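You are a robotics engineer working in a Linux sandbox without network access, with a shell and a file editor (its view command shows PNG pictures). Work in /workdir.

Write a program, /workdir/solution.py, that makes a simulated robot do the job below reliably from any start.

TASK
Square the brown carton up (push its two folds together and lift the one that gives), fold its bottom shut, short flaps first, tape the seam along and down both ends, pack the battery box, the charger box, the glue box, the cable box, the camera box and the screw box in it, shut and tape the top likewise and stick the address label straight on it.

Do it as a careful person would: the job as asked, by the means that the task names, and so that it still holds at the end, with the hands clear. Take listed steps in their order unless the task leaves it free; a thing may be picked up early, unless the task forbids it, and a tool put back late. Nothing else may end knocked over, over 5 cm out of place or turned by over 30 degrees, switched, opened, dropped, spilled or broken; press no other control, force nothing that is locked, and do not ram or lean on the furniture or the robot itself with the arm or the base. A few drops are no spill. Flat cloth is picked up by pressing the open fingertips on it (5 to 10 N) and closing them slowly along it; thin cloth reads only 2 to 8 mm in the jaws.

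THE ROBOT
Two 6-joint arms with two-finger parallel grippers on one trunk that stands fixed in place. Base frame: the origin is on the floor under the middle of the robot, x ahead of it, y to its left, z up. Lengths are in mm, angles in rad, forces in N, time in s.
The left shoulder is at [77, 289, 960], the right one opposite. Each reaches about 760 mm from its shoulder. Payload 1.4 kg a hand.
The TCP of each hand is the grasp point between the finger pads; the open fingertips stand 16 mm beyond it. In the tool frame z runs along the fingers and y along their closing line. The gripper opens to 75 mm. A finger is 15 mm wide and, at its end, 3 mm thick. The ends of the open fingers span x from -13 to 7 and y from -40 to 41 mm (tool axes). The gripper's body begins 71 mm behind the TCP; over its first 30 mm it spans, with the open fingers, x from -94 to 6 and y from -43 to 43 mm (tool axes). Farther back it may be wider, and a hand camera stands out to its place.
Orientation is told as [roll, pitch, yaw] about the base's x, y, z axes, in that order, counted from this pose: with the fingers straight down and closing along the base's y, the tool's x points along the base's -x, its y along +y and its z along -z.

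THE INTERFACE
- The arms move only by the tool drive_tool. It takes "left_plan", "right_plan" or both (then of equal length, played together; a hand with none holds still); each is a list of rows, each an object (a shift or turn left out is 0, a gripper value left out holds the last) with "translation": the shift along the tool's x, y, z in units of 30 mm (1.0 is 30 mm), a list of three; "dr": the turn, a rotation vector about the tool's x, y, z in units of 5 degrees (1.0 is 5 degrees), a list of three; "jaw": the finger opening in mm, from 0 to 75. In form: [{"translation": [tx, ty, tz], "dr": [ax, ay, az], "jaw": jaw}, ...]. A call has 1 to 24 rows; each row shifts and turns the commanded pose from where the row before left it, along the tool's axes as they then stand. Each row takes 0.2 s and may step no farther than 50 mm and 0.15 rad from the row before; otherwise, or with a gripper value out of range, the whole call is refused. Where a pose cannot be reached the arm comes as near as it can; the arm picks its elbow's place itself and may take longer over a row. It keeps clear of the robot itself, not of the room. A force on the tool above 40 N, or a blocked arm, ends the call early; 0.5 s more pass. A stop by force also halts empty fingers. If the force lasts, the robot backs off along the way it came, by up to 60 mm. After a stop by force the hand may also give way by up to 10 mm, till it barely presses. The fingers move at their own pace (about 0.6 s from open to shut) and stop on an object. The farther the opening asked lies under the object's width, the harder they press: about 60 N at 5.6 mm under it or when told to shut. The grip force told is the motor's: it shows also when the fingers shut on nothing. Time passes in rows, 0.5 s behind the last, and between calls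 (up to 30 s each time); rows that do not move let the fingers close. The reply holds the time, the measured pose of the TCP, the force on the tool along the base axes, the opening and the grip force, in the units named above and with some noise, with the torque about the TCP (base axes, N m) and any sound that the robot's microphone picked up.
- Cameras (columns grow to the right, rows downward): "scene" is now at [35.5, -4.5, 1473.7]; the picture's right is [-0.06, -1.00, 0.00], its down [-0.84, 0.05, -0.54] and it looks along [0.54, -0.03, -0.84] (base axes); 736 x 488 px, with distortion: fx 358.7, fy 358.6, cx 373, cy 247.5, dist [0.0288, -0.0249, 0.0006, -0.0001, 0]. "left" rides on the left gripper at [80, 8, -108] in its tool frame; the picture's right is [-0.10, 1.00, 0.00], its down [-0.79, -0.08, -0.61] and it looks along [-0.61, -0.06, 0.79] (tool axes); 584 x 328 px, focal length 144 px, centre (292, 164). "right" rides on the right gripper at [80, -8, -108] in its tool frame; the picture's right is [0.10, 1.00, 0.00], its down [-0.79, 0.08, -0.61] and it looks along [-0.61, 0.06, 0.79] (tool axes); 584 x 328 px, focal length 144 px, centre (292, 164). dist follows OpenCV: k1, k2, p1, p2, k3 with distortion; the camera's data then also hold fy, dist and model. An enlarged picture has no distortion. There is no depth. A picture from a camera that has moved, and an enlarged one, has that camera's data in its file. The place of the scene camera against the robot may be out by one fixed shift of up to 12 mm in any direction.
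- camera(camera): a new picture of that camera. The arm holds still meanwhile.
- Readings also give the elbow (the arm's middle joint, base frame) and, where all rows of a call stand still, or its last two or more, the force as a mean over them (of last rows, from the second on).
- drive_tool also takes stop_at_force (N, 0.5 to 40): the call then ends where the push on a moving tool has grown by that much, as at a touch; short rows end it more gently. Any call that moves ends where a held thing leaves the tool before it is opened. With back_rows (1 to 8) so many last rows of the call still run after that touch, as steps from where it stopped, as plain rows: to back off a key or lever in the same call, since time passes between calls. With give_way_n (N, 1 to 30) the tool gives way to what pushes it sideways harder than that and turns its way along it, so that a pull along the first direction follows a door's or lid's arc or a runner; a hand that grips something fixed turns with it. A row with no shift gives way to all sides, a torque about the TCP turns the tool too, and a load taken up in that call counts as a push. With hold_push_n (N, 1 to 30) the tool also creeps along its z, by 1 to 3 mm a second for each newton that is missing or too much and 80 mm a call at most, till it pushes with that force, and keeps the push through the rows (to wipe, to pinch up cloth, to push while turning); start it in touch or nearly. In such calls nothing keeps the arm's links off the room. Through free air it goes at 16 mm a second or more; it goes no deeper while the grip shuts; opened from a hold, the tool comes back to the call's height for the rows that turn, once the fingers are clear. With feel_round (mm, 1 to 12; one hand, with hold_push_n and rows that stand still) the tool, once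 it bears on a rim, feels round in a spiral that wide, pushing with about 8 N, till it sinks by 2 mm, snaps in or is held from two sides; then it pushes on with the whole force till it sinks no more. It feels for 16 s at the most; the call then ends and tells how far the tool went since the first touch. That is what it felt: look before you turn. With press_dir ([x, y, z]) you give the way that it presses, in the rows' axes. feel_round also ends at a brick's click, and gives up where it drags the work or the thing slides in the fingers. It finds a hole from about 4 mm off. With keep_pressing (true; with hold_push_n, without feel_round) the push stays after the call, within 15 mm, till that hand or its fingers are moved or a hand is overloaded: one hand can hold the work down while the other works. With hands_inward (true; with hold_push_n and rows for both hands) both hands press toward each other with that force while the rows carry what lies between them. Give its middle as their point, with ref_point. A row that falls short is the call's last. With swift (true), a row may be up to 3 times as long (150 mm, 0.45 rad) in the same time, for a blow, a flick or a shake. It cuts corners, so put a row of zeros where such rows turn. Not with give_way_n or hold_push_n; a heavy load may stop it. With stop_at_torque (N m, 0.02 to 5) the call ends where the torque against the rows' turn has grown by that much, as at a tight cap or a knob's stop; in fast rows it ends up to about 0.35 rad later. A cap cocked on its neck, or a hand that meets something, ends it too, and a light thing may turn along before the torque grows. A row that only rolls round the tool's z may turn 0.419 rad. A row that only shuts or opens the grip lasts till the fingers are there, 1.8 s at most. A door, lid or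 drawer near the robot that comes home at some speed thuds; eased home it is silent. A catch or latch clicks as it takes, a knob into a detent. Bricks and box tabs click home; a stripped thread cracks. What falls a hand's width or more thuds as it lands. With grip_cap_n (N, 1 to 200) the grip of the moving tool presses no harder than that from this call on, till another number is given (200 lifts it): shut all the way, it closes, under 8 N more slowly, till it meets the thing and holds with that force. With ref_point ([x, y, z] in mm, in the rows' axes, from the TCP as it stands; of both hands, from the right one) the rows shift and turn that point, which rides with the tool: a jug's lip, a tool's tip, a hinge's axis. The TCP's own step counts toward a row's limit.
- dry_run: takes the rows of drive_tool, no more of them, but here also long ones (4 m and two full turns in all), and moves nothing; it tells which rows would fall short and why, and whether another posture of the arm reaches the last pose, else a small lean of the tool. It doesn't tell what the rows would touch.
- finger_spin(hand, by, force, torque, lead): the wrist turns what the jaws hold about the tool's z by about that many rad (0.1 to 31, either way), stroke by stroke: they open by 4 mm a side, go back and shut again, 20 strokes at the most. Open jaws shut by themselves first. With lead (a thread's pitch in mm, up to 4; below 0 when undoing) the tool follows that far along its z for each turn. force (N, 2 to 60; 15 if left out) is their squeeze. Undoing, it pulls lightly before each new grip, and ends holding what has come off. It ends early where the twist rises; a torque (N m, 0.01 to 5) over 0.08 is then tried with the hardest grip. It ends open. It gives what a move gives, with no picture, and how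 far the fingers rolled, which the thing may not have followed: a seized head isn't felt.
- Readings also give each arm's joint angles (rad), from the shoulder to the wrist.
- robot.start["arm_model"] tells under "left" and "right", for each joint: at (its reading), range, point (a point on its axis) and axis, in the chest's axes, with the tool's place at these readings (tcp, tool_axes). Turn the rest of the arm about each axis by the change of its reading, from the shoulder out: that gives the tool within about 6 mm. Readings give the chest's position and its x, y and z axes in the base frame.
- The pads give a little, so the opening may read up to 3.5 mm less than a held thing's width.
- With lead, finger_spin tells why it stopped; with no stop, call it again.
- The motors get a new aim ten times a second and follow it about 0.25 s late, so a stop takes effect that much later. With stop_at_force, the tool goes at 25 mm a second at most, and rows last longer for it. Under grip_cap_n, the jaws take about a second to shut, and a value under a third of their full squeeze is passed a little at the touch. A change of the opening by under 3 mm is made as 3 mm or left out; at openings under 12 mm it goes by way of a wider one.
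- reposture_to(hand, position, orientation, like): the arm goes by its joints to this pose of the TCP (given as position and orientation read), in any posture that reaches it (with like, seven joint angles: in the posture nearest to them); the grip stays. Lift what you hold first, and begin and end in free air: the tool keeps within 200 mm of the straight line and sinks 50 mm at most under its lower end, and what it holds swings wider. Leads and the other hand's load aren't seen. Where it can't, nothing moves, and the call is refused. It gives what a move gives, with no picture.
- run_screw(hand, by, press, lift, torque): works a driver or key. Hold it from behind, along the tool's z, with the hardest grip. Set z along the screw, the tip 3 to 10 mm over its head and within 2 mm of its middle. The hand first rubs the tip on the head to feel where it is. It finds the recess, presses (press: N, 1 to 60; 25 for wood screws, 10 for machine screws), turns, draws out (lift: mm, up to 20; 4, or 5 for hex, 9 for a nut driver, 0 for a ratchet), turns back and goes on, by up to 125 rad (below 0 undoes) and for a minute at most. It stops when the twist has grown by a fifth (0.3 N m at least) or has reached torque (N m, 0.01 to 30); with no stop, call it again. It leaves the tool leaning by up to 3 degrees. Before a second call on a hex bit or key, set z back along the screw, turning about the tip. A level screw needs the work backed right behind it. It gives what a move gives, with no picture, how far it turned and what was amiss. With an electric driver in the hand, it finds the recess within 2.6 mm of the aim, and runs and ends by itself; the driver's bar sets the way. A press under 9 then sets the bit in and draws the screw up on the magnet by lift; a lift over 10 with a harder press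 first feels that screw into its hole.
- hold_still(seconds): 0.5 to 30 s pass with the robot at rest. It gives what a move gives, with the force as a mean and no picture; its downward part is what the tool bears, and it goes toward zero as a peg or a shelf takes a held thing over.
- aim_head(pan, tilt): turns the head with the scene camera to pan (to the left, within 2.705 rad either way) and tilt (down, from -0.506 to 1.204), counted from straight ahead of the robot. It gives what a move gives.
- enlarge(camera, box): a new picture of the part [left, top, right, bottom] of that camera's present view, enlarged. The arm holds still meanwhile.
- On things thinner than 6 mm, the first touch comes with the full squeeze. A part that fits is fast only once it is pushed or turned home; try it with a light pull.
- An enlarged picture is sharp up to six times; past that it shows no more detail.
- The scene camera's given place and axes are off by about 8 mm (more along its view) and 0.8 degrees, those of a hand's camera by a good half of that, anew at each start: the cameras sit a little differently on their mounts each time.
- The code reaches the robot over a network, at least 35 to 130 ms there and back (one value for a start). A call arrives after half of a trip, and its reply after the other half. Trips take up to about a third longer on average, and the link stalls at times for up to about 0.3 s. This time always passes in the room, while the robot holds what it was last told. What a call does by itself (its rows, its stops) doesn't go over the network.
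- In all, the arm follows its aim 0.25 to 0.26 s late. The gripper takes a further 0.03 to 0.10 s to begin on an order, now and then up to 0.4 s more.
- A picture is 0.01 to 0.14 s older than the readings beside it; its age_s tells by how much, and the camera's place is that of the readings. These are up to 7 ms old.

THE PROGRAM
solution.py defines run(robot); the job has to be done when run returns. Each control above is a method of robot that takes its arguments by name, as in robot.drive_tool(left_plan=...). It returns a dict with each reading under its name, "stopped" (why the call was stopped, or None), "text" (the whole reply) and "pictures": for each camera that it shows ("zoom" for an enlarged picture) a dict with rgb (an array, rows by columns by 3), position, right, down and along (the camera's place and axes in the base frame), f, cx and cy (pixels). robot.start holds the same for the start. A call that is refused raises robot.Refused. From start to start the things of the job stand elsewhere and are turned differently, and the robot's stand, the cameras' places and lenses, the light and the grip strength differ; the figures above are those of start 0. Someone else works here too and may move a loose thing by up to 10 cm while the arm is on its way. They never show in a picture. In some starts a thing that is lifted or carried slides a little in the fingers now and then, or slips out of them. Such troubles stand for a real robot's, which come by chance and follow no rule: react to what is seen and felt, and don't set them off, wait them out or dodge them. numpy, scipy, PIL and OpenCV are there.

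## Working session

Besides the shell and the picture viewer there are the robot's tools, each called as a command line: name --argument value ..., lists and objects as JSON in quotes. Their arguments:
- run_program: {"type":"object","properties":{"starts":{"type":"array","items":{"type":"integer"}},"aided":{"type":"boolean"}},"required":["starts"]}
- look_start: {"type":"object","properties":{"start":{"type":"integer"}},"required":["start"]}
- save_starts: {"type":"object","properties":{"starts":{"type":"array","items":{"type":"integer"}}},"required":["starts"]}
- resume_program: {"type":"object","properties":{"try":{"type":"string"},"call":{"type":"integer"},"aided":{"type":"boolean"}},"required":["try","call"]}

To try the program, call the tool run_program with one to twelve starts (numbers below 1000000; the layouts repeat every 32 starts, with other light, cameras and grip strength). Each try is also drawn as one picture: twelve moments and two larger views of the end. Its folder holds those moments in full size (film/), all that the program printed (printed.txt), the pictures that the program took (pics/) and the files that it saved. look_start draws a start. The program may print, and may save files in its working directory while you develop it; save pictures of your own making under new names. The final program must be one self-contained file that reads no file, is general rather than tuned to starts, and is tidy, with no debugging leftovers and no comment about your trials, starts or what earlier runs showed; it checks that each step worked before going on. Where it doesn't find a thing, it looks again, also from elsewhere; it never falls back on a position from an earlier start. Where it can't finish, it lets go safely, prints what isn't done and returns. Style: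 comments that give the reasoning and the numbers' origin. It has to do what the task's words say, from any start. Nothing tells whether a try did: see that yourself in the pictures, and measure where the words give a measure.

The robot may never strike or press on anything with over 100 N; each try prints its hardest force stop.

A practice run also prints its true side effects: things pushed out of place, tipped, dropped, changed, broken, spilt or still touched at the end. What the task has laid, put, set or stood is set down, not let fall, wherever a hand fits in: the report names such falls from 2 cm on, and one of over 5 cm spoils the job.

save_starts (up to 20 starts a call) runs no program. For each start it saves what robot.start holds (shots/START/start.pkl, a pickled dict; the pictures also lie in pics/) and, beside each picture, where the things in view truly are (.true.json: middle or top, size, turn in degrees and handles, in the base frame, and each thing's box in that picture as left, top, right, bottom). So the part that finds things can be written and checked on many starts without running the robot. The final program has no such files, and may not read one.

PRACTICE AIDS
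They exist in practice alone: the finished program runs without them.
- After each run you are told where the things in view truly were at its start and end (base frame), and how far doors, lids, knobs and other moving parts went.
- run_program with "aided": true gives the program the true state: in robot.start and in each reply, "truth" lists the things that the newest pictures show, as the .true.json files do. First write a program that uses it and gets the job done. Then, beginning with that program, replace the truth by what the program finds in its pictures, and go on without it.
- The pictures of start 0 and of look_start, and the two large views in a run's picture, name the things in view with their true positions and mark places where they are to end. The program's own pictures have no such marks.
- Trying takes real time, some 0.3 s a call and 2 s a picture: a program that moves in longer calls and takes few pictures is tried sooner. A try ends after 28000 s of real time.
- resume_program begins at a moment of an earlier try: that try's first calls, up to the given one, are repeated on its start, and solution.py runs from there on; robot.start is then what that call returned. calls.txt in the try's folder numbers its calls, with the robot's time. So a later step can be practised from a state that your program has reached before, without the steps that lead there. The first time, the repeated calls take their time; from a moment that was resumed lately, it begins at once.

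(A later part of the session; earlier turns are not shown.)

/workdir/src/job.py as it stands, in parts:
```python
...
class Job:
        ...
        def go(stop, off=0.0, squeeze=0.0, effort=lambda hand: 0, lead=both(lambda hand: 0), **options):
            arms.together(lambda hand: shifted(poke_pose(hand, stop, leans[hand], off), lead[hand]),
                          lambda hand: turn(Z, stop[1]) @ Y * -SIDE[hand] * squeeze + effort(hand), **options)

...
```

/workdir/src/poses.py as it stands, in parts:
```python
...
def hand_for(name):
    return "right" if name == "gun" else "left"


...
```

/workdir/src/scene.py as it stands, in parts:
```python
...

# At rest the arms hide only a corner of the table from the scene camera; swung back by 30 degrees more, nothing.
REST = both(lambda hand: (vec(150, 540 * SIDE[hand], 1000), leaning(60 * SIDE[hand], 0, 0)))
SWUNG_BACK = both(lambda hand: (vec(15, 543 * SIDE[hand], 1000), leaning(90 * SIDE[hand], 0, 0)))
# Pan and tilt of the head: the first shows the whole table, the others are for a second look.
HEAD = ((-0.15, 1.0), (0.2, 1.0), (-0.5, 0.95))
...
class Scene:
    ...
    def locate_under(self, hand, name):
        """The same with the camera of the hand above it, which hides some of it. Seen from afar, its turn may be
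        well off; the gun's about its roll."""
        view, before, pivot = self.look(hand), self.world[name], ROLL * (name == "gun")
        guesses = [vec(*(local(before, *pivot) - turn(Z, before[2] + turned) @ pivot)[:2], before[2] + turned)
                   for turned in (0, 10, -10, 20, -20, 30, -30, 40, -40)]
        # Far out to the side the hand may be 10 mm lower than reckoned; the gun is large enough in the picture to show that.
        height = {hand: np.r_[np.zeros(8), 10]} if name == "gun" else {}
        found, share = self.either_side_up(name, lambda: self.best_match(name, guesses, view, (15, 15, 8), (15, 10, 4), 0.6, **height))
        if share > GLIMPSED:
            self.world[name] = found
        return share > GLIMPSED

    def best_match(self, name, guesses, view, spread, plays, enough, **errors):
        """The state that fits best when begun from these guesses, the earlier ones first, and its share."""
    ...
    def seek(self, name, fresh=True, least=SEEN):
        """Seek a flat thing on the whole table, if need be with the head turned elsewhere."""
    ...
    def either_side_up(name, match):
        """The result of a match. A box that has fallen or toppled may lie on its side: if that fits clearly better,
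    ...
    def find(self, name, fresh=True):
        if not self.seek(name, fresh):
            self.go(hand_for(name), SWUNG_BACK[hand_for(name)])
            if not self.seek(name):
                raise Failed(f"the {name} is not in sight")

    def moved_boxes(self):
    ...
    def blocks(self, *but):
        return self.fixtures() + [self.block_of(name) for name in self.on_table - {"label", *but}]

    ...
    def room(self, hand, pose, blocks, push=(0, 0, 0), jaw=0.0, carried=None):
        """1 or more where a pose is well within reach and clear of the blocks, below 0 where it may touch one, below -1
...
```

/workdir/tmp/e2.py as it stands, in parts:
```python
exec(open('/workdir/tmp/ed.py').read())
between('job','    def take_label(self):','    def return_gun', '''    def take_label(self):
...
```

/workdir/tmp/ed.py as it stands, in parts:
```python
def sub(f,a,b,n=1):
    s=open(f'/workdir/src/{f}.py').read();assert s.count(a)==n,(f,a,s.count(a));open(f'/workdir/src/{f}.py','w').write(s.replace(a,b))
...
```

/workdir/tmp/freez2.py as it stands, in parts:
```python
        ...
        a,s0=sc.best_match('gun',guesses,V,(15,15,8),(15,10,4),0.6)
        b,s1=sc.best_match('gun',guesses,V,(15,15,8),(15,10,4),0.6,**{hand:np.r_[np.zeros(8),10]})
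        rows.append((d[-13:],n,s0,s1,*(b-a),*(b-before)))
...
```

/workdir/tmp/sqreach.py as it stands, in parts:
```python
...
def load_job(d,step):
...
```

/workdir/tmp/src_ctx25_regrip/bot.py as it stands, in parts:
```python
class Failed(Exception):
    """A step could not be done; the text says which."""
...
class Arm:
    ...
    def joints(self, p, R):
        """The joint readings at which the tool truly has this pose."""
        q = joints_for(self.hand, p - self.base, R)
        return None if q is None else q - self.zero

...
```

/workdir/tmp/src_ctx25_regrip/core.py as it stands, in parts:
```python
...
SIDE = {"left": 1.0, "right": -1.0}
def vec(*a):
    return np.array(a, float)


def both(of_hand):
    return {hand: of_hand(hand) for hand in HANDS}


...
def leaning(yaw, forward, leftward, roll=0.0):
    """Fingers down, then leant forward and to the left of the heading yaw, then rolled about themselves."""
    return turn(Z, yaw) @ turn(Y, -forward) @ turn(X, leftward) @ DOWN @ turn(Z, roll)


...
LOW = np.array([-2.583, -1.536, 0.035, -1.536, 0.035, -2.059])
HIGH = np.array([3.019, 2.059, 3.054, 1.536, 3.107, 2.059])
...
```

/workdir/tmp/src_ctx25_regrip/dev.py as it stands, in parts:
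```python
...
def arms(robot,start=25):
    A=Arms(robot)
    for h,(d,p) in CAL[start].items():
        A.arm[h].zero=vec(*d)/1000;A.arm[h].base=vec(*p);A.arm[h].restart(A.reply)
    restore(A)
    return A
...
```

View /workdir/tmp/t.png

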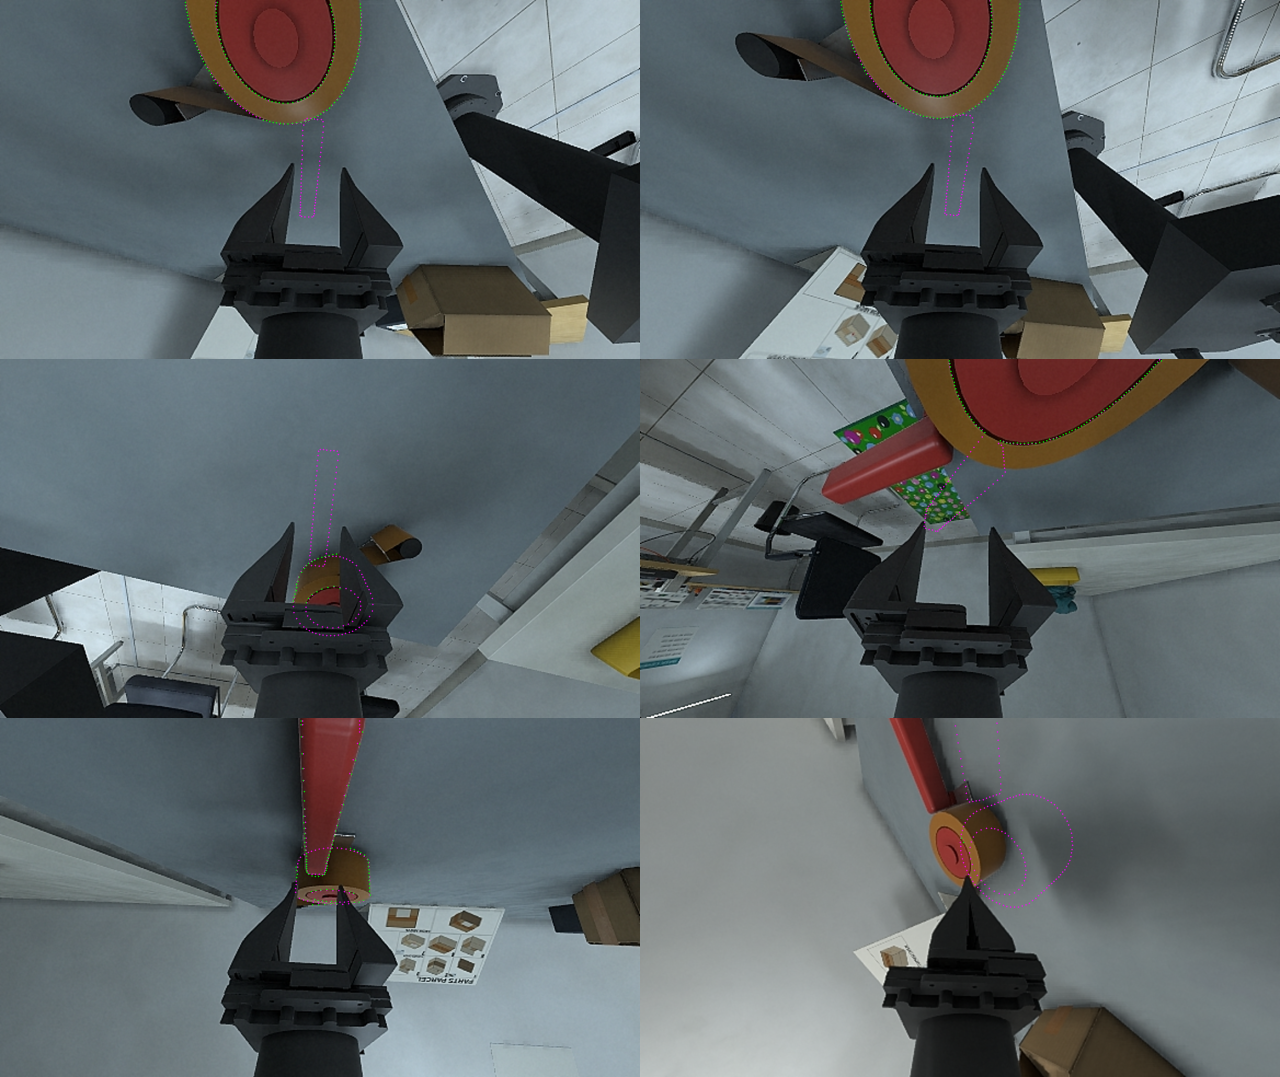

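```bash
cd /workdir && python3 - <<'E'
exec(open('tmp/ed.py').read())
sub('scene','''# At rest the arms hide only a corner of the table from the scene camera; swung back by 30 degrees more, nothing.
REST = both(lambda hand: (vec(150, 540 * SIDE[hand], 1000), leaning(60 * SIDE[hand], 0, 0)))
SWUNG_BACK = both(lambda hand: (vec(15, 543 * SIDE[hand], 1000), leaning(90 * SIDE[hand], 0, 0)))
''','''# At rest the arms hide only the table's near right corner from the scene camera; 30 degrees farther back, the right one shows that too.
REST = both(lambda hand: (vec(150, 540 * SIDE[hand], 1000), leaning(60 * SIDE[hand], 0, 0)))
SWUNG_BACK = vec(15, -543, 1000), leaning(-90, 0, 0)
''')
sub('scene','''        height = {hand: np.r_[np.zeros(8), 10]} if name == "gun" else {}
        found, share = self.either_side_up(name, lambda: self.best_match(name, guesses, view, (15, 15, 8), (15, 10, 4), 0.6, **height))
''','''        # Its roll alone makes 0.7 of its outline, however it is turned.
        enough, height = (0.8, {hand: np.r_[np.zeros(8), 10]}) if name == "gun" else (0.6, {})
        found, share = self.either_side_up(name, lambda: self.best_match(name, guesses, view, (15, 15, 8), (15, 10, 4), enough, **height))
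''')
sub('scene','''        if not self.seek(name, fresh):
            self.go(hand_for(name), SWUNG_BACK[hand_for(name)])
            if not self.seek(name):
                raise Failed(f"the {name} is not in sight")
''','''        if name == "gun" and fresh:
            self.go("right", SWUNG_BACK)
        if not self.seek(name, fresh):
            raise Failed(f"the {name} is not in sight")
''')
E
sed -i 's/(15,10,4),0.6,\*\*{hand/(15,10,4),0.8,**{hand/' tmp/freez2.py; python3 -W ignore tmp/freez2.py; cat > tmp/x.py <<'E'
exec(open('/workdir/tmp/sqreach.py').read().split("if __name__")[0])
for d in sorted(glob.glob('/workdir/runs/142_*'))[:4]:
    job=load_job(d,'put the tape gun back'); print(job.scene.room('right',SWUNG_BACK,job.scene.blocks()),job.scene.room('right',REST['right'],job.scene.blocks()),job.arms.arm['right'].joints(*SWUNG_BACK).round(2).tolist(),LOW[0],HIGH[0])
E
python3 -W ignore tmp/x.py; cat src/bot.py
```

```text
562 mean [ 0.8  0.9 -1.4 -0.3 -0.1 -0.3 -1.5  0.6] sd [0.1 0.1 3.9 1.5 2.5 4.5 2.7 3.5]
0.4 3 2
0.5 13 2
0.6 42 2
0.7 125 7
('140_start1141', 688) [0.27, 0.24, -21.3, 16.54, 1.57, 46.65, 7.73, 22.87]
('142_start1156', 136) [0.52, 0.78, -18.27, 1.33, -1.05, -10.18, 2.46, 0.6]
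('142_start1162', 104) [0.58, 0.65, -4.88, -1.0, -0.3, -2.55, -1.19, -0.65]
('138_start1124', 133) [0.69, 0.76, -17.23, -1.46, -2.02, -9.05, -1.35, -1.13]
('138_start1125', 642) [0.5, 0.8, -4.16, -0.04, 5.86, -4.83, 1.78, 20.2]
('138_start1125', 644) [0.54, 0.78, -25.7, 8.98, 41.47, -15.61, 0.09, 19.12]
('138_start1125', 646) [0.47, 0.8, -19.76, 15.52, 38.19, -8.84, 6.24, 19.83]
('138_start1125', 649) [0.23, 0.22, 0.23, 0.06, -0.03, -6.49, -3.84, 0.05]
('138_start1125', 823) [0.52, 0.79, -18.56, -6.21, -2.16, -8.56, -1.67, -0.46]
('138_start1125', 839) [0.46, 0.8, -16.8, 2.45, 1.15, -20.18, -0.95, -0.3]
('139_start1135', 113) [0.57, 0.85, -19.97, -7.72, -2.95, -7.31, -2.97, -0.93]
0.8789129204873491 0.8338707934784795 [-1.71, 0.07, 1.66, 1.45, 1.56, -0.11] -2.583 3.019
1.0981325527785546 1.0573325143437784 [-1.72, 0.07, 1.67, 1.43, 1.55, -0.17] -2.583 3.019
1.1218693717515404 1.0902226250850355 [-1.72, 0.06, 1.67, 1.42, 1.56, -0.17] -2.583 3.019
0.7403749050890007 0.6751988211004378 [-1.69, 0.07, 1.67, 1.46, 1.58, -0.13] -2.583 3.019


class Failed(Exception):
    """A step could not be done; the text says which."""


def blend(a, b, t):
    return a[0] + (b[0] - a[0]) * t, a[1] @ from_rotvec(rotvec(a[1].T @ b[1]) * t)


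def apart(a, b):
    """Distance (mm) and angle (degrees) between two poses."""
    return float(np.linalg.norm(a[0] - b[0])), math.degrees(np.linalg.norm(rotvec(a[1].T @ b[1])))


# Each joint is a spring (N m per rad) with dry friction (the lag in rad at which it starts to move).
STIFFNESS = vec(80, 80, 80, 10, 10, 10)
EMPTY = np.zeros((0, 4))
TRIM_LIMIT = vec(20, 30, 30, 60, 60, 60) / 1000


def stiction(q):
    """The shoulder's friction grows with the load, that is with how far out the wrist is."""
    out = UPPER * math.sin(q[1]) + FORE * math.sin(q[1] + q[2] - FORE_BEND)
    return vec(4.5, 3.5 + 0.029 * abs(out), 9, 10, 9, 8) / 1000


class Arm:
    """One arm's wanted pose, and the command that makes the soft joints arrive there."""

    def __init__(self, hand, reply):
        self.hand = hand
        self.push = np.zeros(3)
        self.load = (0.0, np.zeros(3))
        self.point, self.carried = TIP, EMPTY
        self.zero, self.base = np.zeros(6), np.zeros(3)
        # Both grow more careful when the robot objects.
        self.longest_lead, self.off_the_stand = 78.0, 0.0
        self.restart(reply)

    def place(self, q):
        """Where the tool truly is at these joint readings."""
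        p, R = pose_for(self.hand, q + self.zero)
        return p + self.base, R

    def joints(self, p, R):
        """The joint readings at which the tool truly has this pose."""
        q = joints_for(self.hand, p - self.base, R)
        return None if q is None else q - self.zero

    def calibrate(self, error):
        self.zero, self.base = np.radians(error[:6]), error[6:].copy()
        self.goal = self.place(self.q)

    def restart(self, reply):
        self.sent = read_pose(reply, self.hand)
        self.q = read_joints(reply, self.hand)
        self.goal = self.place(self.q)
        self.drag, self.trim, self.push = np.zeros(6), np.zeros((2, 6)), np.zeros(3)

    def lever(self, q, point):
        """Joint torques per newton along x, y and z at this point of the tool frame."""
        J = jacobian(self.hand, q)
        return J[:3].T + np.cross(J[3:].T, pose_for(self.hand, q)[1] @ point / 1000)

    def bend(self, q, push):
        """How far each joint's spring is wound up by the load and by a push at the working point. The robot takes an
        arm for blocked that stays 0.25 rad or 100 mm behind its command, so the push is kept a good way below that."""
        wound = self.lever(q, self.load[1])[:, 2] * self.load[0] / STIFFNESS if self.load[0] else np.zeros(6)
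        if np.any(push):
            pushing = self.lever(q, self.point) @ push / STIFFNESS
            wound += pushing / max(1, np.abs(pushing).max() / 0.18, apart(pose_for(self.hand, q), pose_for(self.hand, q + pushing))[0] / self.longest_lead)
        return wound

    def lead(self):
        """How far each joint's command runs ahead for friction; trim corrects it for either way."""
        return self.drag * stiction(self.q) + (self.trim[0] * (1 - self.drag) + self.trim[1] * (1 + self.drag)) / 2

    def command(self, pose, push):
        q = self.joints(*pose)
        if q is None:
            raise Failed(f"the {self.hand} hand cannot reach {np.round(pose[0])}")
        self.drag = np.clip(self.drag + (q - self.q) / 0.003, -1, 1)
        self.goal, self.q, self.push = pose, q, push
        # The robot refuses a command that comes too near its stand; the push is then made weaker.
        for share in (1, 0.8, 0.6, 0.4):
            command = pose_for(self.hand, np.clip(q + self.lead() + self.bend(q, share * push), LOW + 0.004, HIGH - 0.004))
            if not np.any(push) or gap_to_stand(self.hand, command) > 2:
                break
        return command


class Arms:
    """Both arms, driven through absolute poses (position, orientation matrix) in the base frame."""

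    def __init__(self, robot):
        self.robot = robot
        self.reply = robot.start
        self.arm = {h: Arm(h, robot.start) for h in HANDS}
        self.waiting = None
        # The robot keeps its arms so much farther apart than their balls need; more is allowed for once it objects.
        self.elbow_room = 25.0

    def start_afresh(self):
        """The rows count from the commanded pose, which a stop leaves only roughly known. A move by the joints to
        where the hand is (a little off, if that is too near the robot's stand) makes it known again."""
        for hand, arm in self.arm.items():
            p, R = read_pose(self.reply, hand)
            for away in (0, 15, 40):
                with contextlib.suppress(self.robot.Refused):
                    self.reply = self.robot.reposture_to(hand=hand, position=(p + away * unit(X + Z)).tolist(),
                                                         orientation=self.reply[hand + "_orientation"], like=self.reply[hand + "_joint angles"])
                    p = p + away * unit(X + Z)
                    break
            arm.restart(self.reply)
            arm.sent = p, R

    def pose(self, hand):
        return self.arm[hand].place(read_joints(self.reply, hand))

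    def goal(self, hand):
        return self.arm[hand].goal

    def width(self, hand):
        return float(self.reply[hand + "_width"])

    def lag(self, hand):
        """How far the working point is short of its goal."""
        return self.spot(hand, self.goal(hand)) - self.spot(hand)

    def play(self, paths, jaw=None, push=None, **options):
        """One pose a row for each hand, while the push (N) ramps to the given one."""
        count = len(next(iter(paths.values())))
        ramps = {h: (self.arm[h].push, np.array((push or {}).get(h, self.arm[h].push), float)) for h in paths}
        commands = self.waiting or [{h: self.arm[h].sent for h in paths}]
        for i in range(count):
            a = commands[-1]
            b = {h: self.arm[h].command(paths[h][i], f0 + (f1 - f0) * (i + 1) / count) for h, (f0, f1) in ramps.items()}
            # A row may be 50 mm and 8.6 degrees at most.
            n = max(1, *(math.ceil(max(d / 48, t / 8.4)) for d, t in (apart(a[h], b[h]) for h in paths)))
            commands += [{h: blend(a[h], b[h], (k + 1) / n) for h in paths} for k in range(n)]
        if not self.waiting:
            self.send_all(commands, jaw or {}, options)

    @contextlib.contextmanager
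    def without_pause(self):
        """The moves of both hands that are made within are sent together."""
        commands = self.waiting = [both(lambda hand: self.arm[hand].sent)]
        try:
            yield
        finally:
            self.waiting = None
        self.send_all(commands, {}, {})

    def send_all(self, commands, jaw, options):
        for first in range(0, len(commands) - 1, 24):
            self.send(commands[first:first + 25], jaw, options)

    def send(self, commands, jaw, options):
        """One call, from the first of these commands through the others."""
        plans = {}
        for hand in commands[0]:
            steps = [compose(inverse(a[hand]), b[hand]) for a, b in zip(commands, commands[1:])]
            plans[hand + "_plan"] = [{"translation": (p / 30).tolist(), "dr": (np.degrees(rotvec(R)) / 5).tolist()} for p, R in steps]
            if hand in jaw:
                plans[hand + "_plan"][0]["jaw"] = float(jaw[hand])
            self.arm[hand].sent = commands[-1][hand]
        self.reply = self.robot.drive_tool(**plans, **options)
        trouble = self.reply["stopped"] or " ".join(str(value) for key, value in self.reply.items() if "out of reach" in key)
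        if trouble:
            for hand in commands[0]:
                if "blocked" in trouble and hand in trouble:
                    self.arm[hand].longest_lead -= 5
                if "robot's body" in trouble:
                    self.arm[hand].off_the_stand = 8.0
            if "other arm" in trouble:
                self.elbow_room = 40.0
            self.start_afresh()
            raise Failed(f"a move was cut short ({trouble})")

    def follow(self, ways, step=30.0, swing=7.0, rows=1, **options):
        """Go straight from pose to pose, at most step mm and swing degrees a row; hands keep in step."""
        paths = {h: [] for h in ways}
        last = {h: self.goal(h) for h in ways}
        for i in range(len(next(iter(ways.values())))):
            n = max(rows, *(math.ceil(max(d / step, t / swing) - 1e-6) for d, t in (apart(last[h], w[i]) for h, w in ways.items())))
            for h, w in ways.items():
                paths[h] += [blend(last[h], w[i], (k + 1) / n) for k in range(n)]
                last[h] = w[i]
        self.play(paths, **options)

    def line(self, hand, pose, jaw=None, push=None, **options):
        self.follow({hand: [pose]}, jaw=None if jaw is None else {hand: jaw},
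                    push=None if push is None else {hand: push}, **options)

    def together(self, pose_of, push_of=None, **options):
        """Both hands go straight to their poses; pose and push are functions of the hand."""
        self.follow(both(lambda hand: [pose_of(hand)]), push=push_of and both(push_of), **options)

    def shift(self, hand, by, **options):
        self.line(hand, shifted(self.goal(hand), by), **options)

    def arc(self, hand, stops, pace=1.0):
        """The poses, a row apart, as the joints turn evenly from one of these joint readings to the next."""
        path = []
        for a, b in zip(stops, stops[1:]):
            for n in itertools.count(max(1, int(np.abs(b - a).max() / 0.15))):
                leg = [self.arm[hand].place(a + (b - a) * k / n) for k in range(n + 1)]
                if all(d < 38 * pace and t < 7.2 * pace for d, t in map(apart, leg, leg[1:])):
                    break
            path += leg[1:]
        return path

    def settle(self, *hands, within=1.5, tries=4):
        """In free air: lead each joint on by what it still lacks."""
        for _ in range(tries):
            off = [h for h in hands if np.any(np.array(apart(self.pose(h), self.goal(h))) > (within, max(0.6, within / 2)))]
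            if not off:
                return
            for hand in off:
                arm = self.arm[hand]
                lack = arm.q - read_joints(self.reply, hand)
                lack[np.abs(lack) < (0.0015, 0.0015, 0.0015, 0.003, 0.003, 0.005)] = 0
                arm.trim = np.clip(arm.trim + lack * np.array([arm.drag < -0.9, arm.drag > 0.9]), -TRIM_LIMIT, TRIM_LIMIT)
                arm.drag = np.where(lack != 0, np.sign(lack), arm.drag)
            self.play({h: [self.goal(h)] for h in off})

    def spot(self, hand, pose=None):
        """Where the working point (fingertip, roller) is, now or at the given pose."""
        p, R = pose or self.pose(hand)
        return p + R @ self.arm[hand].point

    def bear(self, hand, pose, push, **options):
        """Press down on something. The goal then goes to the height at which the hand has come to rest, so that it
        presses with just that push."""
        self.line(hand, pose, push=push, **options)
        for _ in range(2):
            self.shift(hand, -np.clip(self.lag(hand)[2], -8, 8) * Z, rows=2)

    def hold(self, seconds):
        self.reply = self.robot.hold_still(seconds=seconds)

    def grip(self, hand, jaw, **options):
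        self.play({hand: [self.goal(hand)]}, jaw={hand: jaw}, **options)
        return self.width(hand)
```

```bash
cd /workdir && ./mk.sh src/dbg.py && python3 -c "import ast;ast.parse(open('solution.py').read())" && cp -r src tmp/src_ctx25a
```

```text
(no output)
```

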